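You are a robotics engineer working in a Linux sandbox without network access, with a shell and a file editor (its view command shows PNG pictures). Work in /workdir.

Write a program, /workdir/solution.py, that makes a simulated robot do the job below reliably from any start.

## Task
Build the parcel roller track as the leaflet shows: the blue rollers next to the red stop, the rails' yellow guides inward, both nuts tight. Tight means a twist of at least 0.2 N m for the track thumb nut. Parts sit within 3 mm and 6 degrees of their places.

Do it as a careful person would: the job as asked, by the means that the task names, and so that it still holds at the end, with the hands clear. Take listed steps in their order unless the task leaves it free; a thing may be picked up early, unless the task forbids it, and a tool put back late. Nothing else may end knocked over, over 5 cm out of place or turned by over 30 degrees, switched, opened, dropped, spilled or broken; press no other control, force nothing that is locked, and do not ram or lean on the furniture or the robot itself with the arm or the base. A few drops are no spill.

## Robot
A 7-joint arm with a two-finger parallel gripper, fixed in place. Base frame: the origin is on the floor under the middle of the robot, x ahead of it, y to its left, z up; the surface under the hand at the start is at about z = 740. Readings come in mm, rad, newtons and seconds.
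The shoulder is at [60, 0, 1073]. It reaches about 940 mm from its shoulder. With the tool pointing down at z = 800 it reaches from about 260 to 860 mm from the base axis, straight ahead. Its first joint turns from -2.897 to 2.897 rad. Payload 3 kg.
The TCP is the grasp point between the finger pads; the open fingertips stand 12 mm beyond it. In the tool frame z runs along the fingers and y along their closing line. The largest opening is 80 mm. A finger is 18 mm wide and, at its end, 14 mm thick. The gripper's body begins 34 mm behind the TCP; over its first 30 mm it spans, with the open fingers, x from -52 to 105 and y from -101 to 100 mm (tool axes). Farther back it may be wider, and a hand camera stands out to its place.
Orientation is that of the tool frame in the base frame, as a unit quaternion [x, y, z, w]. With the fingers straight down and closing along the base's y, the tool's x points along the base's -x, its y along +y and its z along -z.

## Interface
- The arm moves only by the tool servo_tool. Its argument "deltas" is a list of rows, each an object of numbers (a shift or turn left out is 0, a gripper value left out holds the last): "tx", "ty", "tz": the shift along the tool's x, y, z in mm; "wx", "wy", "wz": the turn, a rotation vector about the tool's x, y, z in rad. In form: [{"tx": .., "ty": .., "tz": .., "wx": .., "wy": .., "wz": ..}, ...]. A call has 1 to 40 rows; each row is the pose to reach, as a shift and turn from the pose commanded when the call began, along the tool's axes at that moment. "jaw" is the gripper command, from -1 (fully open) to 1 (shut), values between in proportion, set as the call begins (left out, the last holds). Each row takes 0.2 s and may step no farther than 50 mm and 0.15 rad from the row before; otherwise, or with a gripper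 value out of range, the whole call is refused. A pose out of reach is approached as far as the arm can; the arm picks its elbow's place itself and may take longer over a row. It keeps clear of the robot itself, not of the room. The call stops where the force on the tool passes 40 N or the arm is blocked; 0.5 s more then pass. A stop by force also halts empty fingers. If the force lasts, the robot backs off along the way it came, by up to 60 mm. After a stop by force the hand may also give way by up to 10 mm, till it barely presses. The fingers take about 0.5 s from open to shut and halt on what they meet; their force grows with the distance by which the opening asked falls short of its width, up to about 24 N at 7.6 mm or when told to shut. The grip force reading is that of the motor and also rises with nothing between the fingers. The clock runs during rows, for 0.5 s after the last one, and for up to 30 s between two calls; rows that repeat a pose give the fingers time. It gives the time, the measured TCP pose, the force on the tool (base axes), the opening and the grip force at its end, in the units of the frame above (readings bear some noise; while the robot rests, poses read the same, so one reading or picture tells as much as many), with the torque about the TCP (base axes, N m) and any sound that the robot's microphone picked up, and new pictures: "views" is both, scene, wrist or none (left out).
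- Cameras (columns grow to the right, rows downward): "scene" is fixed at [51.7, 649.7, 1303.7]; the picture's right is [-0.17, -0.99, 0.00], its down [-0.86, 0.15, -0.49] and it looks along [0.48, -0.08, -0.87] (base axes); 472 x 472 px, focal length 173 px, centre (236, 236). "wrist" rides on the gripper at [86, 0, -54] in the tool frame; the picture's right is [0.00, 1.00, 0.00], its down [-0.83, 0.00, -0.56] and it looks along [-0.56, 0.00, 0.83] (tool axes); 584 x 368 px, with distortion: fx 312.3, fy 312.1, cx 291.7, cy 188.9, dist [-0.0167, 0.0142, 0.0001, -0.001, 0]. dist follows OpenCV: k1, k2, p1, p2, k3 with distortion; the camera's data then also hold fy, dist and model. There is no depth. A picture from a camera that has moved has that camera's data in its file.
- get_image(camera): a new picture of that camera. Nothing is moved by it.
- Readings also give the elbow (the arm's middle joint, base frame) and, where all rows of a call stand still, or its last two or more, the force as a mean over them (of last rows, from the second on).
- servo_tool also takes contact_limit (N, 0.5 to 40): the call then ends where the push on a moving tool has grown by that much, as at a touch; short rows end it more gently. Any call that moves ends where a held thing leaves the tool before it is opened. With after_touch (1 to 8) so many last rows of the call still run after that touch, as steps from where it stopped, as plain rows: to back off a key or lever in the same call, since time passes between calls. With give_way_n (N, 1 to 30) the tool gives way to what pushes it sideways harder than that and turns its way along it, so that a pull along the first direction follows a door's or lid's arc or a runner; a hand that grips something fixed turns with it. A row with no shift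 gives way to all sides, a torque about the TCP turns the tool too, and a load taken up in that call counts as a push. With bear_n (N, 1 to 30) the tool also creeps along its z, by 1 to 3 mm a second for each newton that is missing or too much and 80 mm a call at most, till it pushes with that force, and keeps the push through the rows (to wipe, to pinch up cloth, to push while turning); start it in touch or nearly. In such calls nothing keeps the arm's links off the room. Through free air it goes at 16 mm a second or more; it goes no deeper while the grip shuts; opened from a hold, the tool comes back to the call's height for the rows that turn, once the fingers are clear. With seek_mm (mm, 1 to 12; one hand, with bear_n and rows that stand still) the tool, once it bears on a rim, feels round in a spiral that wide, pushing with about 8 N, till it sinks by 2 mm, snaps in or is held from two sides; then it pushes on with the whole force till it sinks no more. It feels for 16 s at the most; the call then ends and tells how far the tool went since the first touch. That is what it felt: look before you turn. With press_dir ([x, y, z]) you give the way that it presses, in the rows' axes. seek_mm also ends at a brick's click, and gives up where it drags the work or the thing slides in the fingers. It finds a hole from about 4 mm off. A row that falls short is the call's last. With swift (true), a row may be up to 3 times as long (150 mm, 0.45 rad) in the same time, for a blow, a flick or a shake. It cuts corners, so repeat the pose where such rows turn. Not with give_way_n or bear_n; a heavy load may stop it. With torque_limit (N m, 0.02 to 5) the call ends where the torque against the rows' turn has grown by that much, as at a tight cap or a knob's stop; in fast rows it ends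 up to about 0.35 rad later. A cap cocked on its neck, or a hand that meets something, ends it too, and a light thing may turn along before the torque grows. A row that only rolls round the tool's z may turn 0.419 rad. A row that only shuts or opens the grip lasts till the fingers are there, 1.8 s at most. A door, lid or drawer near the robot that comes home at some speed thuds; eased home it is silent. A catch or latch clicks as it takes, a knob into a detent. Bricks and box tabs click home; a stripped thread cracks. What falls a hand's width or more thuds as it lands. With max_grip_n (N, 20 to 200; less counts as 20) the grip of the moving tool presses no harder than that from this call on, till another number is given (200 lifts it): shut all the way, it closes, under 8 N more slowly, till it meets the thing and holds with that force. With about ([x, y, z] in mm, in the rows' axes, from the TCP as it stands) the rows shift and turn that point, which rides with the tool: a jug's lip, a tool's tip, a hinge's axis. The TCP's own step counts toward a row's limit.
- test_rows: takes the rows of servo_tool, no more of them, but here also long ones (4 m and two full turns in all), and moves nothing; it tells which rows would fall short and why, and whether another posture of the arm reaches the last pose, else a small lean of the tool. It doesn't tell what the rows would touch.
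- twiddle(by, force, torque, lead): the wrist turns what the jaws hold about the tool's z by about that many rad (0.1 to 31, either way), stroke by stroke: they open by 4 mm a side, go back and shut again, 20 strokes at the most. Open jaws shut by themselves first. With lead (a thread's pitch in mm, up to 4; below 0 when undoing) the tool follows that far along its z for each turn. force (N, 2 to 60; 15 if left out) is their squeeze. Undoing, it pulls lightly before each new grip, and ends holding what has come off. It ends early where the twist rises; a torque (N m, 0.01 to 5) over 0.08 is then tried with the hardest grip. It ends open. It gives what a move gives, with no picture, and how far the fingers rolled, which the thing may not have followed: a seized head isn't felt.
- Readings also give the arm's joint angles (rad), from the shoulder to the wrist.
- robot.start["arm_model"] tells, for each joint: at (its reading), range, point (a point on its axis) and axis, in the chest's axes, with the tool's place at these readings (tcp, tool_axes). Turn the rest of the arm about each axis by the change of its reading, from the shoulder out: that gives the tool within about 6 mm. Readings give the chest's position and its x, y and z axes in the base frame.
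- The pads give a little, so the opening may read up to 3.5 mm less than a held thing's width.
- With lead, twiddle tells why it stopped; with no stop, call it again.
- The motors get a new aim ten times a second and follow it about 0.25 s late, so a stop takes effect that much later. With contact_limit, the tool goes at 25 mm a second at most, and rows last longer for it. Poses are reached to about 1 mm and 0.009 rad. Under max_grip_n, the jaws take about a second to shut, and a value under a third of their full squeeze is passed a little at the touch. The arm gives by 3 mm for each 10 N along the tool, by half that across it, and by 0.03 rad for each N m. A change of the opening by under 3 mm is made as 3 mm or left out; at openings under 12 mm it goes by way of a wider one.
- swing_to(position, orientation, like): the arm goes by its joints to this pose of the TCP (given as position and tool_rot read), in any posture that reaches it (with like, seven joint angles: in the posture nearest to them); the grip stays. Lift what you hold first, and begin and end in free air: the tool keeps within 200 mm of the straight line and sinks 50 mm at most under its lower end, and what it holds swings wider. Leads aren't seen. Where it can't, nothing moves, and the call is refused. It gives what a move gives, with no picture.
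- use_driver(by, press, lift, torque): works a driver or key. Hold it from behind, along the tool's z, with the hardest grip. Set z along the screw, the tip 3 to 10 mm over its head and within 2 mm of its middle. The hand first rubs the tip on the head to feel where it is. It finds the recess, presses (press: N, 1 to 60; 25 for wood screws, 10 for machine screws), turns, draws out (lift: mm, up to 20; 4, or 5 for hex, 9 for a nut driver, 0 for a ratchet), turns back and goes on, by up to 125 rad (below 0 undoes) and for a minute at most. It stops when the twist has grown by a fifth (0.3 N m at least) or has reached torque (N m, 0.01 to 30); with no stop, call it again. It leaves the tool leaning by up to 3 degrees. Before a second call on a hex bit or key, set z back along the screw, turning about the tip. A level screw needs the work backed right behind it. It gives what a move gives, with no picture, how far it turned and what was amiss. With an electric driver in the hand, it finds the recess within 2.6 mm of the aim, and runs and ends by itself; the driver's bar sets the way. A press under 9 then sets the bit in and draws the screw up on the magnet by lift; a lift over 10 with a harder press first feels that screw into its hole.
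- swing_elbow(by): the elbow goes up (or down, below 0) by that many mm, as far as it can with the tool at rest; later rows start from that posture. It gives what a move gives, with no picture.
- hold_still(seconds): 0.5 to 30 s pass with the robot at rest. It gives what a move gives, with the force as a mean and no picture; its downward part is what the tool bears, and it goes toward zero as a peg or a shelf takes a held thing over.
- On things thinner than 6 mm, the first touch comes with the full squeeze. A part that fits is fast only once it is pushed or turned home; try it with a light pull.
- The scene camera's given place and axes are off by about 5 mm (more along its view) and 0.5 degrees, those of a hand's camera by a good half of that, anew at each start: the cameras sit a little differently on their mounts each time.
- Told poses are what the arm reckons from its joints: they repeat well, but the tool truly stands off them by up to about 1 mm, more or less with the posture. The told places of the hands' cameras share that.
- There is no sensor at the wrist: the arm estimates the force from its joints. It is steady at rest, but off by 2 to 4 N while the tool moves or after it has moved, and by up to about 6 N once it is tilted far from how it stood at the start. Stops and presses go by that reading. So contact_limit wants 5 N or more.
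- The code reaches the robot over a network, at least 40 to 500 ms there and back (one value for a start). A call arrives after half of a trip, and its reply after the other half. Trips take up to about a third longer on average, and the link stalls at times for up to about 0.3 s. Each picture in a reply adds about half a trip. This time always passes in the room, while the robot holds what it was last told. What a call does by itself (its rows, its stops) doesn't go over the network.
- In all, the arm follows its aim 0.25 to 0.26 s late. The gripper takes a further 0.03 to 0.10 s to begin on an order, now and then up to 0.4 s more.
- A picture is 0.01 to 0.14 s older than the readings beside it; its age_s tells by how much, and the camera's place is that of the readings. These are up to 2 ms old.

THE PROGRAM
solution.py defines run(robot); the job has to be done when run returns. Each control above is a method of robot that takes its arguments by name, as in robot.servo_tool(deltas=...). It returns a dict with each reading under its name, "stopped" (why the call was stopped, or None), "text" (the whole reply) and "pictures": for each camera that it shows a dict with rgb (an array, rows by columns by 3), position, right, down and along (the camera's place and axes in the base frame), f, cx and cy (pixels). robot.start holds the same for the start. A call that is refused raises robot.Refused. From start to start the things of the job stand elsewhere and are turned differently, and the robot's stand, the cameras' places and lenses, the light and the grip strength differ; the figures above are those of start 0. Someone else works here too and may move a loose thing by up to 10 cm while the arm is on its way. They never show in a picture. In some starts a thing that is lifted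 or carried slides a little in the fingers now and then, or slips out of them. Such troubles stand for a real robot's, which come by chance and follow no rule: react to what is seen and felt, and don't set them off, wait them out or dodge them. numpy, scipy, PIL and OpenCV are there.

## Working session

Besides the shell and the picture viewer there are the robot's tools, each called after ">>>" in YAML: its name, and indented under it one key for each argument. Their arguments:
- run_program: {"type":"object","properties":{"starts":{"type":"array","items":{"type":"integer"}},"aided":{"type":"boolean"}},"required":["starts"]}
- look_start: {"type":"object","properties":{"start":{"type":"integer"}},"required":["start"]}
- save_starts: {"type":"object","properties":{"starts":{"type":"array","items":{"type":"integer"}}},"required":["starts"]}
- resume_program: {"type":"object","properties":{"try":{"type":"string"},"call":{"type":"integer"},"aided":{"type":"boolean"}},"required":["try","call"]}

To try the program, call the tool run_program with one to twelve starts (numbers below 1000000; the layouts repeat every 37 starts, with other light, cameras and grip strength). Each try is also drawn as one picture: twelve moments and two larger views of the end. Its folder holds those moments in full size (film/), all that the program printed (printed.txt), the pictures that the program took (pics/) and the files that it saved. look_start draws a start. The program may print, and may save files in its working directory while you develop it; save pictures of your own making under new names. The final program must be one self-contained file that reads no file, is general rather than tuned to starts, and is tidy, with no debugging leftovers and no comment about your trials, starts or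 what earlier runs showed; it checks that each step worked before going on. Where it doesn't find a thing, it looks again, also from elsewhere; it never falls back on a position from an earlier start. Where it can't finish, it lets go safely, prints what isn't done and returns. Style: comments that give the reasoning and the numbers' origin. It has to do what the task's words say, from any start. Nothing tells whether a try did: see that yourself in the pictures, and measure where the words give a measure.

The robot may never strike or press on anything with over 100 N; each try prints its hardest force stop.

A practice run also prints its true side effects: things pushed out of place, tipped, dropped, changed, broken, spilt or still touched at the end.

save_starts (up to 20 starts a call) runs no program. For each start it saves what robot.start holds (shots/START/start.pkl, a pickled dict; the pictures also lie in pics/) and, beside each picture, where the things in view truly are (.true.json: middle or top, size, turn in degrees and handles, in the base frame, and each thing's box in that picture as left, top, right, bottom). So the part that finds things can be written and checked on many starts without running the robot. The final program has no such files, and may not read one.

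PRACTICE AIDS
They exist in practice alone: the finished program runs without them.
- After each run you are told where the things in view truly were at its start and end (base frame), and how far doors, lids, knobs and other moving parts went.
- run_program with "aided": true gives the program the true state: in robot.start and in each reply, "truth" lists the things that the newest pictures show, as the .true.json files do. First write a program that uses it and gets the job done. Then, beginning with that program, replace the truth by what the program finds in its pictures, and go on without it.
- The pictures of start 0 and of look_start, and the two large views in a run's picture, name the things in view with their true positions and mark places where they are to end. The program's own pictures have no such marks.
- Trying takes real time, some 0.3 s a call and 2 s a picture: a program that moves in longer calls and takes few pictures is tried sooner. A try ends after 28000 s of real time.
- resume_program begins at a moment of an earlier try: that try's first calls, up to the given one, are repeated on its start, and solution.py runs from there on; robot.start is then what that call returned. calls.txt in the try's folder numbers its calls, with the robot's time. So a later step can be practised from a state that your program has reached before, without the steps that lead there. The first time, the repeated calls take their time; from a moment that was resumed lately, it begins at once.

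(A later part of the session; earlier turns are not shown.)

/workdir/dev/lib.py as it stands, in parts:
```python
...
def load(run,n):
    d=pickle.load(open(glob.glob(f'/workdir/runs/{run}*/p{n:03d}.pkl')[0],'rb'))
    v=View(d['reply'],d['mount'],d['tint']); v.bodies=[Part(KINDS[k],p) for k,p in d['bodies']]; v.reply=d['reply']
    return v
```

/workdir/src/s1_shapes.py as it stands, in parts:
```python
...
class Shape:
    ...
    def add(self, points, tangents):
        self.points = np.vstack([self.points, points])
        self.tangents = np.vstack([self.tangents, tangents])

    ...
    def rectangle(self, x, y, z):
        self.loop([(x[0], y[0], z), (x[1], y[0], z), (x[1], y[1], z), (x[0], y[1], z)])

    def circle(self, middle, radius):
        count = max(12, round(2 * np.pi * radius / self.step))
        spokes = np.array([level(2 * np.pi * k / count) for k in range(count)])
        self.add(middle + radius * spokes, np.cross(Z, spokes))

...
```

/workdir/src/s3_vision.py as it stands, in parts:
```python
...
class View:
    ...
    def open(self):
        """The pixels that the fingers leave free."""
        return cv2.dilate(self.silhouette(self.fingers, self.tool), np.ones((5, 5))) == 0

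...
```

```bash
cd /workdir; cat src/s5_arm.py src/s6_grips.py src/s7_table.py
```

```text
# ---------------------------------------------------------------- the arm

class Trouble(Exception):
    """A step went wrong in a way that another try may mend."""


DOWN = np.diag([-1.0, 1.0, -1.0])         # fingers down, the camera looking along +x


def facing(yaw, pitch=0.0):
    """Tool axes with the camera looking along this heading; pitch raises the view."""
    return turn(Z * yaw) @ turn(-Y * pitch) @ DOWN


def backed(tool, by):
    return shifted(tool, -tool[:3, 2] * by)


class Arm:
    """Moves the tool through poses in the base frame and keeps the latest readings."""

    def __init__(self, robot):
        self.robot = robot
        self.reply = robot.start
        self.shoulder = np.add(robot.start["chest position"], robot.start["arm_model"]["point"][1])

    @property
    def pose(self):
        return tool_pose(self.reply)

    @property
    def width(self):
        return self.reply["width"]

    def bearing(self, place):
        return heading(place - self.shoulder)

    def split(self, pose):
        """A pose as seven numbers that can be blended: place, lean and yaw. The yaw is counted
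        the way the last joint can turn: from 119 degrees right of the arm's bearing to 209 left."""
        lean = unit(np.array([pose[1, 2], -pose[0, 2], 0])) * angle_between(-Z, pose[:3, 2])
        yaw = heading(-turn(-lean) @ pose[:3, 0])
        middle = self.bearing(pose[:3, 3]) + 45 * DEG
        return np.r_[pose[:3, 3], lean, middle + wrapped(yaw - middle)]

    def strain(self, pose):
        """How awkward a pose is for the arm: about 1 for a lean of 15 degrees, infinite out of reach."""
        lean = angle_between(-Z, pose[:3, 2])
        # The last joint lies 210 behind the TCP and 88 aside of the wrist, which gets 719 from the shoulder.
        outward = pose[:3, 3] - 210 * pose[:3, 2] - self.shoulder
        stretch = norm(outward - 88 * unit(outward - (outward @ pose[:3, 2]) * pose[:3, 2]))
        if lean > 50 * DEG or stretch > 714:
            return np.inf
        yaw = (self.split(pose)[6] - self.bearing(pose[:3, 3])) / DEG
        return ((lean / (15 * DEG)) ** 2 + (max(0, stretch - 702) / 8) ** 2
                + abs(yaw) / 300 + (max(0, abs(yaw - 45) - 150) / 10) ** 2)

    def between(self, start, goal, stride=45.0):
        """Poses from start to goal in steps that the servo takes (50 mm and 0.15 rad at most)."""
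        a, b = self.split(start), self.split(goal)
        count = int(np.ceil(max(norm((b - a)[:3]) / stride, norm((b - a)[3:]) / 0.12, 1e-3)))
        blends = (a + (b - a) * k / count for k in range(1, count + 1))
        return [pose_of(each[:3], turn(each[3:6]) @ facing(each[6])) for each in blends]

    def servo(self, poses, opening=None, **options):
        """One call through these poses. Returns why it was stopped, or None."""
        back = inverse(self.pose)         # rows count from the commanded pose: the same, unless the tool presses
        steps = [np.r_[step[:3, 3], turn_vector(step[:3, :3])] for step in (back @ pose for pose in poses)]
        rows = [dict(zip(("tx", "ty", "tz", "wx", "wy", "wz"), map(float, step))) for step in steps]
        if opening is not None:
            options["jaw"] = float(np.clip(1 - opening / 40, -1, 1))
        self.reply = self.robot.servo_tool(deltas=rows, **options)
        if self.reply["stopped"] or "reach" in self.reply["text"]: note("   stop:", self.reply["stopped"], [l for l in self.reply["text"].split("\n") if "reach" in l or "sound" in l or "heard" in l])  #D
        return self.reply["stopped"]

    def go(self, *goals, stride=45.0, picture=False, **options):
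        """Straight through the goals, in calls of under half a turn. Returns why it was stopped, or None."""
        for _ in range(12):
            poses, ends = [], []
            for goal in goals:
                poses += self.between(poses[-1] if poses else self.pose, goal, stride)
                ends.append(len(poses))
            if len(poses) <= 24:
                break
            stopped = self.servo(poses[:22], **options)
            if stopped:
                return stopped
            goals = [goal for goal, end in zip(goals, ends) if end > 22]
        if picture:                       # the arm lags by 0.25 s and a picture by 0.14 s: let it come to rest
            return self.servo(poses[:24] + poses[:24][-1:], views="wrist", **options)
        return self.servo(poses[:24], **options)

    def move(self, *goals, **options):
        """The same through free air, where the tool has to arrive."""
        stopped = self.go(*goals, **options)
        off = inverse(goals[-1]) @ self.pose
        if stopped or norm(off[:3, 3]) > 5 or norm(turn_vector(off[:3, :3])) > 3 * DEG:
            note("   SHORT", goals[-1][:3, 3], off[:3, 3], turn_vector(off[:3, :3]) / DEG, np.array(self.reply["joint angles"]))  #D
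            raise Trouble(stopped or "the arm fell short of a pose")

    def settle(self, goal, tolerance):
        """The joints stick by up to a millimetre; repeat the correction until the tool is this close sideways."""
        for _ in range(8):
            off = goal[:3, 3] - self.pose[:3, 3]
            twist = norm(turn_vector(goal[:3, :3] @ self.pose[:3, :3].T))
            if norm(off[:2]) < tolerance and abs(off[2]) < 1.5 and twist < tolerance * DEG:
                return
            self.move(goal)

    def press(self, height):
        """Aims the tool straight down at this height. The arm gives by 0.3 mm a newton, so where
        something is in the way it stays above; returns by how much, and takes the load off again."""
        self.go(shifted(self.pose, Z * (height - self.pose[2, 3])), stride=5)
        short = self.pose[2, 3] - height
        note("  press", short, np.array(self.reply["contact_force"]))  #D
        if short > 0.7 and not self.reply["stopped"]:
            self.go(shifted(self.pose, Z * short))
        return short

    def jaws(self, opening, **options):
        return self.servo([self.pose], opening=opening, **options)


# ---------------------------------------------------------------- grips and seats

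class Grip:
    def __init__(self, pose, width, cost):
        self.pose, self.width, self.cost = pose, width, cost      # the tool's pose in the part's coordinates

    @property
    def opening(self):
        """3.5 mm to spare on each side; to under 12 mm the jaws would go by way of a wider opening."""
        return max(self.width + 7, 13)


def pinches(kind, closing, width, anchors, cost=0.0, top=Z):
    """The grips that close along one axis of a part, coming from all around that axis in steps of
    15 degrees. Each anchor is a point for the pads to cover, how far the tips pass it, and a cost."""
    grips = []
    for (anchor, past, extra), step, flip in product(anchors, range(24), (1, -1)):
        y, z = flip * closing, turn(closing * step * 15 * DEG) @ -top
        tool = pose_of(anchor - z * (12 - past), np.c_[np.cross(y, z), y, z])
        if apply(inverse(tool), np.vstack(kind.shape.hulls))[:, 2].min() > -30 or kind in (STEEL, BLUE, RAIL):
            grips.append(Grip(tool, width, cost + extra))         # clear of the palm
    return grips


@cache
def grips_of(kind):
    if kind is BLOCK:                     # 8 deep leaves the tips 4 over the wall; 6 lifts the palm over the stop
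        anchors = [((0, 0, 18), 4, 0), ((0, 0, 19), 3, 0.7)]
        return (pinches(kind, X, 20, anchors + [((0, y, 18), 4, 1.5) for y in (-4, 4)])
                + pinches(kind, Y, 12, anchors, cost=1.2))
    if kind in (STEEL, BLUE):             # 6 past the axis keeps the tips over the socket
        anchors = [((0, 0, z), past, (z / 10) ** 2 + (6 - past) / 2) for z in (0, -12, 12) for past in (6, 4)]
        return [grip for spin in np.arange(-20, 21, 5) * DEG
                for grip in pinches(kind, level(spin), 26, anchors, top=level(spin + 90 * DEG))]
    if kind is STOP:                      # 13 deep keeps the tips over the blue roller
        return (pinches(kind, X, 14, [((0, 0, 55), 6, 0), ((0, -15, 55), 6, 1.5), ((0, 15, 55), 6, 1.5)])
                + pinches(kind, Y, 60, [((0, 0, 55), 6, 0)], cost=1))
    if kind is RAIL:                      # by the guide, just beside the stud, the tips over the rollers
        return pinches(kind, Y, 4, [((x, -23, 16.6), 6, 0) for x in (-16, 16)])
    return [grip for spin in np.arange(0, 180, 15) * DEG      # the nut by its head
            for grip in pinches(kind, level(spin), 27, [((0, 0, 26), 4, 0)])]


@cache
def twins(kind):
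    """The turns of a part that leave it as it was."""
    if kind in (STEEL, BLUE):
        return [pose_of(axes=turn(Y * flip) @ turn(Z * spin * DEG)) for flip in (0, np.pi) for spin in range(-20, 21, 5)]
    count = {RAIL: 1, NUT: 24}.get(kind, 2)
    return [pose_of(axes=turn(Z * 2 * np.pi * k / count)) for k in range(count)]


class Seat:
    """Where a part belongs, in the frame's coordinates, and from how far above that it may meet something."""

    def __init__(self, name, kind, place, entry, axes=UPRIGHT):
        self.name, self.kind, self.pose, self.entry = name, kind, pose_of(place, axes), entry


def leaflet_steps():
    """The seats in the leaflet's order. The middle pockets and the near rail allow the
    fewest grips, so within their steps they come first, while the choice of parts is widest."""
    walls = (("far", 1), ("near", -1))
    seats = [Seat(f"block at {x} in the {wall} wall", BLOCK, (x, side * POCKET_Y, 20), 10)
             for wall, side in walls for x in sorted(STATIONS, key=abs)]
    seats += [Seat(f"{kind.name} at {x}", kind, (x, 0, 37), 8, LEVEL)
              for kind, x in zip([STEEL] * 3 + [BLUE] * 2, STATIONS)]
    seats += [Seat("red stop", STOP, (SOCKET_X, 0, 6), 22)]
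    seats += [Seat(f"{wall} rail", RAIL, (0, side * PIN_Y, BOSS_TOP), 16, turn(Z * (1 - side) * np.pi / 2))
              for wall, side in walls[::-1]]
    return seats + [Seat(f"{wall} nut", NUT, (0, side * PIN_Y, BOSS_TOP + 4), 12) for wall, side in walls]


# ---------------------------------------------------------------- what is where

class Bench:
    """Keeps track of the things on the table, and takes the hand about between them."""

    def __init__(self, arm, seats):
        self.arm = arm
        self.mount = told_mount(arm.robot.start)
        self.tint = None
        self.frame = self.leaflet = None
        self.wanted = Counter(seat.kind for seat in seats)        # parts that are not yet in their seats
        self.loose = []
        self.fitted = []                  # (part, its pose in the frame's coordinates)
        self.held = None                  # the part in the fingers ...
        self.hold = None                  # ... and its pose in the tool frame
        self.next_spot = 0
        self.tumbled = set()              # kinds of which one has fallen, and may lie any way up

    def bodies(self, but=()):
        for part, place in self.fitted:
            part.pose = self.frame.pose @ place
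        if self.held:
            self.held.pose = self.arm.pose @ self.hold
        known = [self.frame, self.leaflet, self.held] + [part for part, _ in self.fitted] + self.loose
        return [part for part in known if part and part not in but]

    def ground(self, places):
        """The height of what a thing at these places would rest on: table, frame floor or wall."""
        if not self.frame:
            return np.full(len(places), TABLE)
        x, y, _ = np.abs(apply(inverse(self.frame.pose), places)).T
        return TABLE + np.select([(x > 140.2) | (y > 88), y < 53.4], [0, 6], WALL_TOP)

    # ---- moving

    def room(self, tool, opening, but=(), floor=TABLE):
        """The least gap between the hand at this pose and the table or a known body."""
        hand, back = hand_shape(round(opening)), inverse(tool)
        gap = apply(tool, np.vstack(hand.hulls))[:, 2].min() - floor
        for body in self.bodies(but=(*but, self.held)):
            if norm(body.middle - tool[:3, 3]) < body.kind.radius + 250:
                points = apply(back @ body.pose, body.shape.skin)
                points = points[(np.abs(points - (30, 0, -140)) < (100, 120, 170)).all(1)]
                gap = min(gap, hand.distance(points).min(initial=np.inf))
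        return gap

    def travel(self, goal, **options):
        """Up, across above everything on the table, and down; by a detour if the leaflet is in the way."""
        arm, here = self.arm, self.arm.pose
        opening = max(arm.width, options.get("opening", 0))
        load = np.vstack(hand_shape(round(opening)).hulls)
        if self.held:
            load = np.vstack([load, apply(self.hold, np.vstack(self.held.shape.hulls))])
        tops = [apply(body.pose, np.vstack(body.shape.hulls))[:, 2].max() for body in self.bodies((self.leaflet, self.held))]
        hang = max(-(load @ pose[2, :3]).min() for pose in [here] + arm.between(here, goal))
        height = max([TABLE + 62] + tops) + 12 + hang     # the stop is 62 tall, even before it has been seen
        ends = [shifted(pose, Z * max(0, height - pose[2, 3])) for pose in (here, goal)]
        for inward in (0, 40, 80, 160):
            turning = [shifted(end, -level(arm.bearing(end[:3, 3])) * inward) for end in ends if inward]
            route = [ends[0], *turning, ends[1]]
            way = [pose for a, b in zip(route, route[1:]) for pose in arm.between(a, b, 25)][:-1]
            others = self.bodies(but=[self.leaflet])
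            if all(self.room(pose, opening, others) > 6 and arm.strain(pose) < np.inf for pose in way):
                break
        route = [pose for pose, other in zip(route, [here] + route) if not np.allclose(pose, other)]
        arm.move(*route, *([] if route and np.allclose(route[-1], goal) else [goal]), **options)

    # ---- looking

    def view(self):
        return View(self.arm.reply, self.mount, self.tint)

    def screened(self, view, *but):
        view.screens = [(body.shape, body.pose) for body in self.bodies(but)]
        return view

    def look(self, target, distance, aside=0.0, pitch=0.0):
        """A picture centred on a place, from the robot's side of it or so far round to the left."""
        for back_off in range(0, 300, 30):
            axes = facing(self.arm.bearing(target) + aside, pitch)
            camera = axes @ self.mount[:3, :]
            tool = pose_of(target - camera[:, 2] * distance - camera[:, 3], axes)
            tool = shifted(tool, -level(self.arm.bearing(target)) * back_off)
            if self.arm.strain(tool) < 6 and self.room(tool, 80) > 20:
                break
        try:
            self.travel(tool, picture=True, opening=80)
        except Trouble:                   # a picture from a little short of there does as well
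            self.arm.go(self.arm.pose, picture=True, opening=80)
        return self.view()

    def find_frame(self):
        """Sweeps the table from high up, to both sides of where the hand starts."""
        start = self.arm.bearing(self.arm.pose[:3, 3])
        for aside, radius in [(a, 430) for a in (0, 35, 70, -35, -70)] + [(a, 340) for a in (-52, -17, 17, 52, 90)]:
            yaw = start + aside * DEG
            tool = pose_of(self.arm.shoulder * (1, 1, 0) + level(yaw) * radius + Z * (TABLE + 290), facing(yaw, 8 * DEG))
            self.arm.move(tool, picture=True, opening=80)
            view = self.view()
            for frame in search(view, FRAME, self.ground, enough=0.35)[:1]:
                note("frame?", frame.middle, frame.score, frame.info)  #D
                if self.calibrate(frame):
                    return True
        return False

    def calibrate(self, frame):
        """The camera sits up to 7 mm off its told place. Pictures of the frame from four sides agree
        only with the true mount, and the pads in them show where the TCP is; all is solved together."""
        views = [self.look(frame.middle, 260, aside * DEG, pitch * DEG)
                 for aside, pitch in ((-60, 0), (0, -12), (65, 0), (130, -8))]
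        mount, pose = calibration(views, self.mount, frame.pose)
        poses = [pose, pose @ pose_of(axes=turn(Z * np.pi))]      # only the socket tells its ends apart
        supports = [np.mean([view.support(frame.shape, each)[0] for view in views]) for each in poses]
        note("calibrated", mount[:3, 3], supports, pose[:3, 3], heading(pose[:3, 0]) / DEG)  #D
        if max(supports) < 0.6:
            return False
        pose = poses[np.argmax(supports)]
        self.mount, self.frame = mount, Part(FRAME, pose)
        # Most of what lies round the frame is bare table: that gives the colour that all others are counted from.
        ring = apply(pose, [level(angle) * (200, 140, 0) for angle in np.arange(0, 2 * np.pi, 0.02)])
        tones = [view.read(view.tones, view.project(ring[self.screened(view).shows(ring)])) for view in views]
        self.tint = np.median(np.vstack(tones), axis=0)[:2]
        note("tint", self.tint)  #D
        return True

    def find_leaflet(self):
        """It stands close behind the frame, so the hand has to know of it."""
        for aside in (5, 20, -10):
            yaw = self.arm.bearing(self.frame.middle) + aside * DEG
            self.travel(pose_of(self.frame.middle - level(yaw) * 220 + Z * 280, facing(yaw, 25 * DEG)), picture=True)
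            found = search(self.screened(self.view()), LEAFLET, self.ground, self.frame.middle, 450, enough=0.5)
            note("leaflet", [(apply(inverse(self.frame.pose), p.pose[:3, 3]), p.score, p.info) for p in found])  #D
            if found:
                self.leaflet = min(found, key=lambda board: norm(board.middle - self.frame.middle))
                return

    def missing(self):
        seen = Counter(part.kind for part in self.loose)
        return list(self.wanted - seen)

    def review(self, view, kinds=(), near=None, within=0):
        """Brings the loose parts up to date with a picture, and searches it for more of some kinds.
        Returns the parts that were plainly not where they had been."""
        gone = []
        for part in list(self.loose):
            in_sight = self.screened(view, part).shows(apply(part.pose, part.kind.core)).mean()
            away = norm(part.middle - view.eye)
            if in_sight < 0.4 or away > 420:
                continue
            again = refined([view], part, 1.5)
            if again.score > 0.6:
                part.sightings += 1
                if again.score * 300 / away > part.score or norm(again.middle - part.middle) > 1.5 and again.score > 0.75:
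                    part.pose, part.score = again.pose, again.score * 300 / away
            elif in_sight > 0.9 and again.score < 0.5:
                gone.append(part)
                self.loose.remove(part)
                note("  gone", part.kind.name, part.middle, again.score, getattr(again, "info", None))  #D
        for kind in kinds:
            self.screened(view, *(part for part in self.loose if part.kind is kind))
            for part in search(view, kind, self.ground, near, within, kind.rests if kind in self.tumbled else None):
                core = apply(part.pose, kind.core)
                if all(body.distance(core).min() > 1 for body in self.bodies()) and norm((part.middle - self.arm.shoulder)[:2]) < 950:
                    part.score *= 300 / norm(part.middle - view.eye)
                    self.loose.append(part)
                    note("  new", kind.name, part.middle, heading(part.pose[:3, 0]) / DEG, "up", part.pose[2, :3], part.info)  #D
        return gone

    def spots(self):
        """Places to search from: rings round the frame, as far as they can be seen, each from three sides."""
        places = [apply(self.frame.pose, level(angle * DEG) * radius)
                  for radius in (270, 440) for angle in (20, -30, -90, -160, 160, 70)]
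        return [(place, aside * DEG) for aside in (0, 60, -60) for place in places
                if 330 < norm((place - self.arm.shoulder)[:2]) < 900]

    def look_on(self):
        """Searches the next spot for whatever is missing."""
        spots = self.spots()
        place, aside = spots[self.next_spot % len(spots)]
        self.next_spot += 1
        self.review(self.look(place, 310, aside, -8 * DEG), self.missing())

    def survey(self):
        while self.missing() and self.next_spot < 9:
            self.look_on()
        note("survey", self.next_spot, Counter(p.kind.name for p in self.loose))  #D
```

```bash
cd /workdir; cat src/s8_job.py dev/devlog.py dev/mk.py dev/lib.py dev/show.py; ls runs shots | head -100
```

```text
# ---------------------------------------------------------------- the job

HOVER = 45.0                              # from here the camera has a part in the middle of its picture


class Fitter:
    """Takes parts from the table and puts them into their seats."""

    def __init__(self, arm, bench):
        self.arm, self.bench = arm, bench

    def choose(self, parts, targets):
        """The cheapest (part, grip, target) with room for the hand at both ends, or None."""
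        arm, bench = self.arm, self.bench
        picks = [(grip.cost + arm.strain(part.pose @ grip.pose) + 3 * part.misses.count(grip) + len(part.misses) / 2,
                  part, grip) for part in parts for grip in grips_of(part.kind)]
        best, least = None, np.inf
        for cost, part, grip in sorted(picks, key=lambda pick: pick[0]):
            if cost >= least:
                break
            cost += crowding(self.room_to_pick(part, grip))
            ends = [(arm.strain(target @ grip.pose), target) for target in targets] if cost < least else []
            for strain, target in sorted(ends, key=lambda end: end[0]):
                if cost + strain >= least:
                    break
                gap = min(bench.room(shifted(target @ grip.pose, Z * up), grip.opening, [part]) for up in (0, 15))
                if cost + strain + crowding(gap + 1) < least:
                    best, least = (part, grip, target), cost + strain + crowding(gap + 1)
        if best: note(f"  plan cost {least:.2f}", best[0].middle, "width", best[1].width, "lean", angle_between(-Z, (best[0].pose @ best[1].pose)[:3, 2]) / DEG, "yaws", [round((arm.split(p @ best[1].pose)[6] - arm.bearing(p[:3, 3])) / DEG) for p in (best[0].pose, best[2])], "room", self.room_to_pick(*best[:2]))  #D
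        return best

    def room_to_pick(self, part, grip):
        floor = apply(part.pose, np.vstack(part.shape.hulls))[:, 2].min() - 1
        gap = np.inf
        for back in (0, 15, HOVER):
            gap = min(gap, self.bench.room(backed(part.pose @ grip.pose, back), grip.opening, [part], floor))
            if gap < 0:
                break
        return gap

    def pick(self, part, grip):
        arm, bench = self.arm, self.bench
        before = part.middle
        part.misses.append(grip)
        bench.travel(backed(part.pose @ grip.pose, HOVER), opening=grip.opening, picture=True)
        # Someone may have moved it, or put another beside it, while the arm was on its way.
        part.score = 0
        gone = bench.review(bench.view(), {BLOCK, *bench.missing()} & set(+bench.wanted), before, 150)
        note("  hover", part.middle - before, part.score, gone and "GONE")  #D
        if part in gone:
            bench.review(bench.look(before, 280), bench.missing())
            raise Trouble("the part is no longer where it was")
        if crowding(self.room_to_pick(part, grip) + 0.5) == np.inf:
            raise Trouble("there is no room for the fingers")
        tool = part.pose @ grip.pose
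        arm.move(backed(tool, 16))
        arm.settle(backed(tool, 16), 0.7)
        if arm.go(tool, contact_limit=7) and norm(arm.pose[:3, 3] - tool[:3, 3]) > 2:
            raise Trouble("a finger met something beside the part")
        arm.jaws(0)
        note("  shut", arm.width, arm.reply["grasp_force"], apply(inverse(tool), arm.pose[:3, 3]))  #D
        if not grip.width - 4 < arm.width < grip.width + 2:
            arm.jaws(grip.opening)
            raise Trouble("the fingers did not close on the part")
        # The pads centre the part and square it; along their faces it stays as it stood.
        drift = inverse(arm.pose) @ tool
        bench.hold = pose_of(drift[:3, 3] * (1, 0, 1), turn(turn_vector(drift[:3, :3]) * Y)) @ inverse(grip.pose)
        bench.held = part
        bench.loose.remove(part)

    def check_hold(self, view):
        """Fits the part as it sits in the fingers, where it may have slid."""
        bench, part, tool = self.bench, self.bench.held, self.arm.pose
        bench.screened(view, *bench.bodies())
        best = None
        for slide in (0, 2.5, 5, 8, 12):
            guess = shifted(tool @ bench.hold, -Z * slide)
            pose = fit([view], part.shape, guess, (1, 0.1, 1, 0.003, 0.03, 0.006), tool[:3, :3], (6, 4, 3, 2, 1.5, 1))
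            support = view.support(part.shape, pose)[0]
            if best is None or support > best[0] + 0.05:
                best = support, pose
            if support > 0.75:
                break
        was = tool @ bench.hold
        ray = unit(apply(was, part.kind.middle) - view.eye)
        shift = apply(best[1], part.kind.middle) - apply(was, part.kind.middle)
        d = best[1] @ inverse(was); note("  in hand", tool[:3, :3].T @ shift, "across", tool[:3, :3].T @ (shift - ray * (ray @ shift)), tool[:3, :3].T @ turn_vector(d[:3, :3]) / DEG, best[0], view.support(part.shape, was)[0])  #D
        if best[0] > 0.5:
            if norm(shift - ray * (ray @ shift)) < 1.2:
                bench.hold = inverse(tool) @ shifted(best[1], -ray * (ray @ shift))
            else:
                bench.hold = inverse(tool) @ best[1]

    def check_frame(self, view):
        """Fits the frame in the same picture as the part, so that the arm's own error drops out."""
        bench, frame = self.bench, self.bench.frame
        pose = fit([bench.screened(view, frame)], frame.shape, frame.pose, (1, 1, 1, 0, 0, 0.01))
        note("  frame", apply(inverse(frame.pose), pose[:3, 3]), (heading(pose[:3, 0]) - heading(frame.pose[:3, 0])) / DEG, view.support(frame.shape, pose))  #D
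        if view.support(frame.shape, pose)[0] > 0.6:
            frame.pose = pose

    def place(self, seat, place, grip):
        arm, bench = self.arm, self.bench

        def tool_at(height):
            return shifted(bench.frame.pose @ place @ inverse(bench.hold), Z * height)

        def sink(height, **options):
            return arm.go(shifted(arm.pose, Z * (tool_at(height)[2, 3] - arm.pose[2, 3])), stride=5, **options)

        bench.travel(tool_at(seat.entry + 8), picture=True, stride=25)
        view = bench.view()
        self.check_hold(view)
        self.check_frame(view)
        arm.settle(tool_at(seat.entry + 2), 0.35 if seat.kind in (RAIL, NUT) else 0.55)
        note("  settled", apply(inverse(tool_at(seat.entry + 2)), arm.pose[:3, 3]), np.array(arm.reply["contact_force"]))  #D
        if sink(2.5, contact_limit=10):
            note("  blocked", apply(inverse(tool_at(0)), arm.pose[:3, 3]), np.array(arm.reply["contact_force"]))  #D
            arm.go(arm.pose, picture=True); bench.view()  #D
            arm.servo([arm.pose] * 5, bear_n=10, seek_mm=3)
            note("  seek", apply(inverse(tool_at(0)), arm.pose[:3, 3]), np.array(arm.reply["contact_force"]), arm.reply["text"].split("\n")[:2])  #D
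        else:
            arm.press(tool_at(-2)[2, 3])
        note("  down", apply(inverse(tool_at(0)), arm.pose[:3, 3]), np.array(arm.reply["contact_force"]))  #D
        if seat.kind is NUT: nut_probe(self, tool_at)  #D
        part, bench.held = bench.held, None
        bench.fitted.append((part, place))
        bench.wanted[seat.kind] -= 1
        arm.jaws(grip.opening)
        arm.move(shifted(arm.pose, Z * 40), picture=True)
        view = bench.screened(bench.view(), part)
        pose = fit([view], part.shape, bench.frame.pose @ place, (1, 1, 0.1, 0.01, 0.01, 0.01))
        note("  placed", apply(inverse(bench.frame.pose), pose[:3, 3]) - place[:3, 3], view.support(part.shape, pose))  #D

    def recover(self):
        arm, bench = self.arm, self.bench
        if bench.held and arm.width < 2:
            where = apply(arm.pose @ bench.hold, bench.held.kind.middle)
            kind = bench.held.kind
            note("  DROP", kind.name, where, apply(inverse(bench.frame.pose), where))  #D
            bench.tumbled.add(kind)
            bench.held = None
            where[2] = TABLE + 10
            for aside in (0, 70):
                bench.review(bench.look(where, 240, aside * DEG, -10 * DEG), [kind])

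    def fill(self, seat):
        bench = self.bench
        for _ in range(6):
            try:
                parts = [part for part in bench.loose if part.kind is seat.kind]
                plan = self.choose(parts, [bench.frame.pose @ seat.pose @ twin for twin in twins(seat.kind)])
                if plan is None:
                    if parts: break  #D
                    bench.look_on()
                    continue
                part, grip, target = plan
                place = inverse(bench.frame.pose) @ target
                self.pick(part, grip)
                self.place(seat, place, grip)
                return True
            except Trouble as trouble:
                print(f"{seat.name}: {trouble}", self.arm.width)
                self.recover()
                if bench.held: return False  #D
        print("NOT DONE", seat.name)  #D
        return True


def crowding(gap):
    """The cost of a narrow gap beside the hand; under 1 mm it would touch."""
    return np.inf if gap < 1 else 3 / gap if gap < 10 else 0.3


def run(robot):
    seats = leaflet_steps()
    arm = Arm(robot)
    bench = Bench(arm, seats)
    fitter = Fitter(arm, bench)
    bench.find_frame()
    bench.find_leaflet()
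    bench.survey()
    for seat in seats:
        note(seat.name, arm.reply["time_s"], round(time.process_time()))  #D
        if not fitter.fill(seat):
            break
import time, pickle
def _fmt(x):
    if isinstance(x,np.ndarray): return '['+' '.join(f'{v:.2f}' for v in x.ravel())+']'
    if isinstance(x,(float,np.floating)): return f'{x:.2f}'
    if isinstance(x,(list,tuple)): return '('+' '.join(map(_fmt,x))+')'
    return str(x)
_log=open('log.txt','w')
def note(*a): print(*map(_fmt,a),file=_log,flush=True)
_view=Bench.view; _n=[0]
def _saving(self):
    r=dict(self.arm.reply); _n[0]+=1
    pickle.dump(dict(reply=r,mount=self.mount,tint=self.tint,bodies=[(b.kind.name,b.pose) for b in self.bodies()]),open(f'p{_n[0]:03d}.pkl','wb'))
    _log.write(f'[p{_n[0]}]')
    return _view(self)
Bench.view=_saving
def nut_probe(self,tool_at):
    arm=self.arm
    for k in range(3):
        q=arm.reply['joint angles'][6]
        arm.reply=arm.robot.twiddle(by=25,force=15,torque=0.35,lead=1.0)
        print(arm.reply['text']); note('q7',q,apply(inverse(tool_at(0)),arm.pose[:3,3]))
        if 'no stop' not in arm.reply['text'] and k>0: break
import sys,glob,pickle
src=''.join(open(f).read() for f in sorted(glob.glob('/workdir/src/s*.py')))
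for f in sys.argv[1:]:
    src+='\n'+open(f).read()
if 'MOUNTS' in src: src+='\nMOUNTS=%r\n'%pickle.dumps({k:v.tolist() for k,v in pickle.load(open('/workdir/tmp/mounts.pkl','rb')).items()})
src=src.replace('pickle.loads(MOUNTS)[0]','np.array(pickle.loads(MOUNTS)[0])')
open('/workdir/solution.py','w').write(src.rstrip()+'\n')
import pickle,glob,os,sys
from scipy.optimize import least_squares
_src=''.join(open(f).read() for f in sorted(glob.glob('/workdir/src/s*.py')))
exec(compile(_src,'solution','exec'))
def overlay(v,items,sc=2,crop=None):
    im=cv2.resize(v.rgb[:,:,::-1].astype('u1'),None,fx=sc,fy=sc,interpolation=cv2.INTER_CUBIC)
    for sh,po in items:
        _,px,n=v.outline(sh,po)
        if not len(px): continue
        off=v.edges_near(px,n,1.0)
        for u,o in zip((px+0.5)*sc-0.5,off):
            cv2.circle(im,(int(round(u[0])),int(round(u[1]))),1 if sc>2 else 0,(0,255,0) if abs(o)<0.8 else (255,0,255),-1)
    if crop is not None:
        c=((v.project(np.array(crop[0],float))+0.5)*sc).astype(int); h=crop[1]
        im=cv2.copyMakeBorder(im,h,h,h,h,0); c=np.clip(c,0,[im.shape[1]-2*h,im.shape[0]-2*h]); im=im[c[1]:c[1]+2*h,c[0]:c[0]+2*h]
    return im
def grid(ims,cols,out='/workdir/tmp/m.png'):
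    ims=list(ims)
    while len(ims)%cols: ims.append(np.zeros_like(ims[0]))
    cv2.imwrite(out,np.vstack([np.hstack(ims[i:i+cols]) for i in range(0,len(ims),cols)]))
KINDS={k.name:k for k in (FRAME,BLOCK,STEEL,BLUE,STOP,RAIL,NUT,LEAFLET)}
def load(run,n):
    d=pickle.load(open(glob.glob(f'/workdir/runs/{run}*/p{n:03d}.pkl')[0],'rb'))
    v=View(d['reply'],d['mount'],d['tint']); v.bodies=[Part(KINDS[k],p) for k,p in d['bodies']]; v.reply=d['reply']
    return v
exec(open('/workdir/dev/lib.py').read())
run,sc,cols=sys.argv[1],float(sys.argv[2]),int(sys.argv[3]); ims=[]
for n in sys.argv[4:]:
    v=load(run,int(n)); im=overlay(v,[(b.shape,b.pose) for b in v.bodies],sc); cv2.putText(im,n,(3,16),0,0.6,(0,0,255),2); ims.append(im)
grid(ims,cols)
runs:
002_start1
004_start0
005_start0
006_start0
007_start0
008_start1
009_start0
009_start10
009_start5
009_start7
010_start0
011_start0
012_start1
012_start11
012_start16
012_start21
012_start29
012_start3
013_start0
014_start0
015_start0
016_start0
017_start1
017_start2
017_start3
017_start4

shots:
0
1
10
11
12
13
14
15
16
17
18
19
2
20
21
22
23
24
25
26
27
28
29
3
30
31
32
33
34
35
36
4
5
6
7
8
9
```

```bash
cd /workdir; ls shots/0 shots/0/pics; python - <<'E'
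import json,glob
d=json.load(open(glob.glob('shots/0/pics/*scene.true.json')[0]))
print(type(d)); 
for t in (d if isinstance(d,list) else d.get('things',d)): print(t)
E
grep -c DROP runs/01[567]*/log.txt runs/01[567]*/printed.txt 2>/dev/null; cat runs/017_start1/printed.txt | head -60 | cut -c1-300
```

```text
shots/0:
pics
start.pkl

shots/0/pics:
000_scene.json
000_scene.png
000_scene.true.json
000_wrist.json
000_wrist.png
000_wrist.true.json
<class 'dict'>
{'name': 'track frame', 'centre': [350.0, 570.0, 769.0], 'size': [284.0, 178.0, 58.0], 'yaw': -43.0, 'tilt': 0, 'foot_top_z': [740.0, 798.0], 'box': [201, 197, 286, 283]}
{'name': 'bearing block', 'centre': [310.0, 284.0, 751.0], 'size': [20.0, 12.0, 22.0], 'yaw': -42.0, 'tilt': 0, 'foot_top_z': [740.0, 762.0], 'box': [321, 230, 328, 238]}
{'name': 'bearing block', 'centre': [383.0, 243.0, 751.0], 'size': [20.0, 12.0, 22.0], 'yaw': -43.0, 'tilt': 0, 'foot_top_z': [740.0, 762.0]}
{'name': 'bearing block', 'centre': [546.0, 221.0, 751.0], 'size': [20.0, 12.0, 22.0], 'yaw': -63.0, 'tilt': 0, 'foot_top_z': [740.0, 762.0]}
{'name': 'bearing block', 'centre': [335.0, 368.0, 751.0], 'size': [20.0, 12.0, 22.0], 'yaw': -68.0, 'tilt': 0, 'foot_top_z': [740.0, 762.0], 'box': [296, 228, 304, 236]}
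{'name': 'bearing block', 'centre': [414.0, 321.0, 751.0], 'size': [20.0, 12.0, 22.0], 'yaw': -24.0, 'tilt': 0, 'foot_top_z': [740.0, 762.0], 'box': [302, 209, 307, 217]}
{'name': 'bearing block', 'centre': [403.0, 211.0, 751.0], 'size': [20.0, 12.0, 22.0], 'yaw': -54.0, 'tilt': 0, 'foot_top_z': [740.0, 762.0]}
{'name': 'bearing block', 'centre': [505.0, 432.0, 751.0], 'size': [20.0, 12.0, 22.0], 'yaw': -35.0, 'tilt': 0, 'foot_top_z': [740.0, 762.0]}
{'name': 'bearing block', 'centre': [532.0, 394.0, 751.0], 'size': [20.0, 12.0, 22.0], 'yaw': -53.0, 'tilt': 0, 'foot_top_z': [740.0, 762.0]}
{'name': 'bearing block', 'centre': [565.0, 427.0, 751.0], 'size': [20.0, 12.0, 22.0], 'yaw': -65.0, 'tilt': 0, 'foot_top_z': [740.0, 762.0]}
{'name': 'bearing block', 'centre': [429.0, 370.0, 751.0], 'size': [20.0, 12.0, 22.0], 'yaw': -38.0, 'tilt': 0, 'foot_top_z': [740.0, 762.0]}
{'name': 'steel roller', 'centre': [124.0, 719.0, 759.0], 'size': [26.0, 139.0, 26.0], 'yaw': 40.0, 'tilt': 0, 'foot_top_z': [746.0, 772.0], 'box': [192, 291, 227, 331]}
{'name': 'steel roller', 'centre': [167.0, 755.0, 759.0], 'size': [26.0, 139.0, 26.0], 'yaw': 40.0, 'tilt': 0, 'foot_top_z': [746.0, 772.0], 'box': [178, 279, 213, 317]}
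{'name': 'steel roller', 'centre': [253.0, 827.0, 759.0], 'size': [26.0, 139.0, 26.0], 'yaw': 40.0, 'tilt': 0, 'foot_top_z': [746.0, 772.0], 'box': [154, 257, 189, 291]}
{'name': 'blue brake roller', 'centre': [81.0, 683.0, 759.0], 'size': [26.0, 139.0, 26.0], 'yaw': 40.0, 'tilt': 0, 'foot_top_z': [746.0, 772.0], 'box': [206, 303, 241, 347]}
{'name': 'blue brake roller', 'centre': [210.0, 791.0, 759.0], 'size': [26.0, 139.0, 26.0], 'yaw': 40.0, 'tilt': 0, 'foot_top_z': [746.0, 772.0], 'box': [166, 268, 201, 303]}
runs/015_start0/printed.txt:0
runs/016_start0/printed.txt:2
runs/017_start1/printed.txt:3
runs/017_start2/printed.txt:1
runs/017_start3/printed.txt:0
runs/017_start4/printed.txt:0
  [p1]
  [p2]
frame? [358.67 607.52 743.00] 0.82 (0.82 0.94 0.00 1.00)
  [p3]
  [p4]
  [p5]
  [p6]
calibrated [91.40 0.22 -55.85] (0.95 0.81) [354.54 605.89 739.74] -59.06
tint [-0.06 -0.08]
  [p7]
leaflet (([-6.04 175.35 5.36] 0.91 (0.91 1.00 0.00 0.87)) ([-6.73 191.61 5.36] 0.76 (0.90 1.00 0.36 0.87)) ([-165.30 377.24 5.36] 0.57 (0.73 0.87 0.39 0.77)) ([-132.48 335.83 5.36] 0.55 (0.78 0.80 0.45 0.74)) ([-14.61 352.02 5.36] 0.55 (0.69 0.88 0.41 0.83)))
  [p8]
  new block [575.91 388.60 751.33] 117.54 up [0.00 0.00 1.00] (0.98 1.00 0.00 1.00)
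  new block [423.81 366.37 751.33] 137.35 up [0.00 0.00 1.00] (0.94 1.00 0.00 0.95)
  new block [432.43 409.35 751.33] 136.81 up [0.00 0.00 1.00] (0.82 1.00 0.00 1.00)
  new block [455.43 320.11 751.33] 133.60 up [0.00 0.00 1.00] (0.85 1.00 0.00 0.55)
  new stop [512.33 346.85 772.00] 39.82 up [0.00 0.00 1.00] (0.99 1.00 0.00 1.00)
  new nut [601.81 328.60 756.00] 0.00 up [0.00 0.00 1.00] (0.93 1.00 0.00 1.00)
  new nut [502.62 435.27 756.00] 0.00 up [0.00 0.00 1.00] (0.91 1.00 0.00 1.00)
  [p9]
  new block [410.26 312.22 751.33] 118.16 up [0.00 0.00 1.00] (0.99 1.00 0.00 1.00)
  new block [341.66 327.81 751.33] 138.74 up [0.00 0.00 1.00] (0.97 1.00 0.00 1.00)
  new block [309.70 290.05 751.33] 109.87 up [0.00 0.00 1.00] (0.89 1.00 0.00 1.00)
  new block [413.06 212.45 751.33] 150.75 up [0.00 0.00 1.00] (0.86 1.00 0.00 1.00)
  new block [390.68 357.09 751.33] 147.13 up [0.00 0.00 1.00] (0.84 1.00 0.09 1.00)
  new block [509.96 256.15 751.33] 109.46 up [0.00 0.00 1.00] (0.82 1.00 0.00 1.00)
  new rail [227.59 459.14 758.00] -45.12 up [0.00 0.00 1.00] (0.99 1.00 0.00 0.85)
  new rail [189.72 411.97 758.00] -41.53 up [0.00 0.00 1.00] (0.99 1.00 0.00 0.76)
  [p10]
  new blue roller [50.26 727.30 759.06] 31.34 up [0.00 1.00 0.00] (0.89 0.83 0.00 0.54)
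  [p11]
  new steel roller [145.78 786.01 759.06] 31.73 up [0.00 1.00 0.00] (0.90 0.95 0.00 1.00)
  new steel roller [98.17 756.68 759.06] 31.76 up [0.00 1.00 0.00] (0.90 0.96 0.00 1.00)
  new steel roller [240.92 844.59 759.06] 31.65 up [0.00 1.00 0.00] (0.88 0.96 0.00 1.00)
  new blue roller [193.46 815.24 759.06] 31.66 up [0.00 1.00 0.00] (0.88 1.00 0.00 1.00)
survey 4 Counter({'block': 10, 'steel roller': 3, 'nut': 2, 'rail': 2, 'blue roller': 2, 'stop': 1})
block at 0 in the far wall 41.10 16
  plan cost 1.00 [341.66 327.81 751.33] width 20 lean 0.00 yaws (-1 -30) room 11.14
  [p12]
  hover [0.39 0.44 0.00] 2.00 ()
  shut 19.00 34.90 [-0.05 -0.29 -0.20]
  [p13]
  in hand [1.17 -0.12 -0.48] across [0.21 -0.12 0.26] [0.11 0.53 -0.32] 0.86 0.71
  frame [-0.04 0.05 0.09] 0.03 (0.99 183)
  settled [0.34 0.18 -0.51] [-0.40 1.40 0.50]
  press 1.80 [-0.10 -1.20 3.50]
  down [0.09 0.02 0.10] [0.60 0.00 0.00]
  [p14]
  placed [-0.03 -0.24 0.10] (0.92 98)
block at -50 in the far wall 61.20 18
  plan cost 1.02 [423.81 366.37 751.33] width 20 lean 0.00 yaws (2 -34) room 10.52
  [p15]
  hover [0.71 -0.14 0.00] 2.00 ()
  shut 19.00 34.90 [0.08 0.49 -0.20]
  [p16]
  in hand [1.12 -0.02 -0.56] across [0.15 -0.03 0.19] [-0.15 0.76 0.10] 0.88 0.75
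  frame [-0.27 -0.12 -0.05] -0.04 (1.00 155)
  settled [-0.06 0.43 -0.02] [-1.10 0.40 -0.90]
  press 1.72 [-0.50 0.80 1.60]
  down [-0.16 -0.20 -0.72] [-0.10 1.00 -0.80]
```

```bash
cd /workdir; cat > tmp/lay.py <<'E'
import json,glob,numpy as np,cv2
ims=[]
names=set()
for s in [0,1,2,3,4,5,6,7,8,9,10,11,16,21,29,35]:
    th={}
    for f in glob.glob(f'shots/{s}/pics/*.true.json'):
        d=json.load(open(f))
        for t in (d if isinstance(d,list) else d['things']): th[(t['name'],tuple(t['centre']))]=t
    fr=[t for t in th.values() if t['name']=='track frame'][0]
    a=np.radians(fr['yaw']); R=np.array([[np.cos(a),np.sin(a)],[-np.sin(a),np.cos(a)]]); c=np.array(fr['centre'][:2])
    im=np.full((400,500,3),255,'u1'); sc=0.45
    P=lambda p:(((R@(np.array(p)-c))*[1,-1]*sc)+[240,130]).astype(int)
    for t in th.values():
        names.add(t['name'])
        b=np.radians(t['yaw']); Q=np.array([[np.cos(b),-np.sin(b)],[np.sin(b),np.cos(b)]])
        pts=np.array([P(np.array(t['centre'][:2])+Q@(np.array(t['size'][:2])/2*k)) for k in [(1,1),(1,-1),(-1,-1),(-1,1)]])
        col={'track frame':(0,120,0),'bearing block':(0,140,200),'steel roller':(120,120,120),'blue brake roller':(255,0,0)}.get(t['name'],(0,0,255) if 'stop' in t['name'] else (0,200,200) if 'rail' in t['name'] else (0,0,0))
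        cv2.polylines(im,[pts],True,col,1)
    cv2.circle(im,tuple(map(int,P([60,0]))),5,(255,0,255),-1); cv2.putText(im,str(s),(3,20),0,0.7,(0,0,0),2); cv2.rectangle(im,(0,0),(499,399),(0,0,0))
    ims.append(im)
cv2.imwrite('tmp/m.png',np.vstack([np.hstack(ims[i:i+4]) for i in range(0,16,4)])); print(names)
E
python tmp/lay.py
```

```text
{'guide rail', 'track frame', 'blue brake roller', 'bearing block', 'steel roller', 'red end stop'}
```

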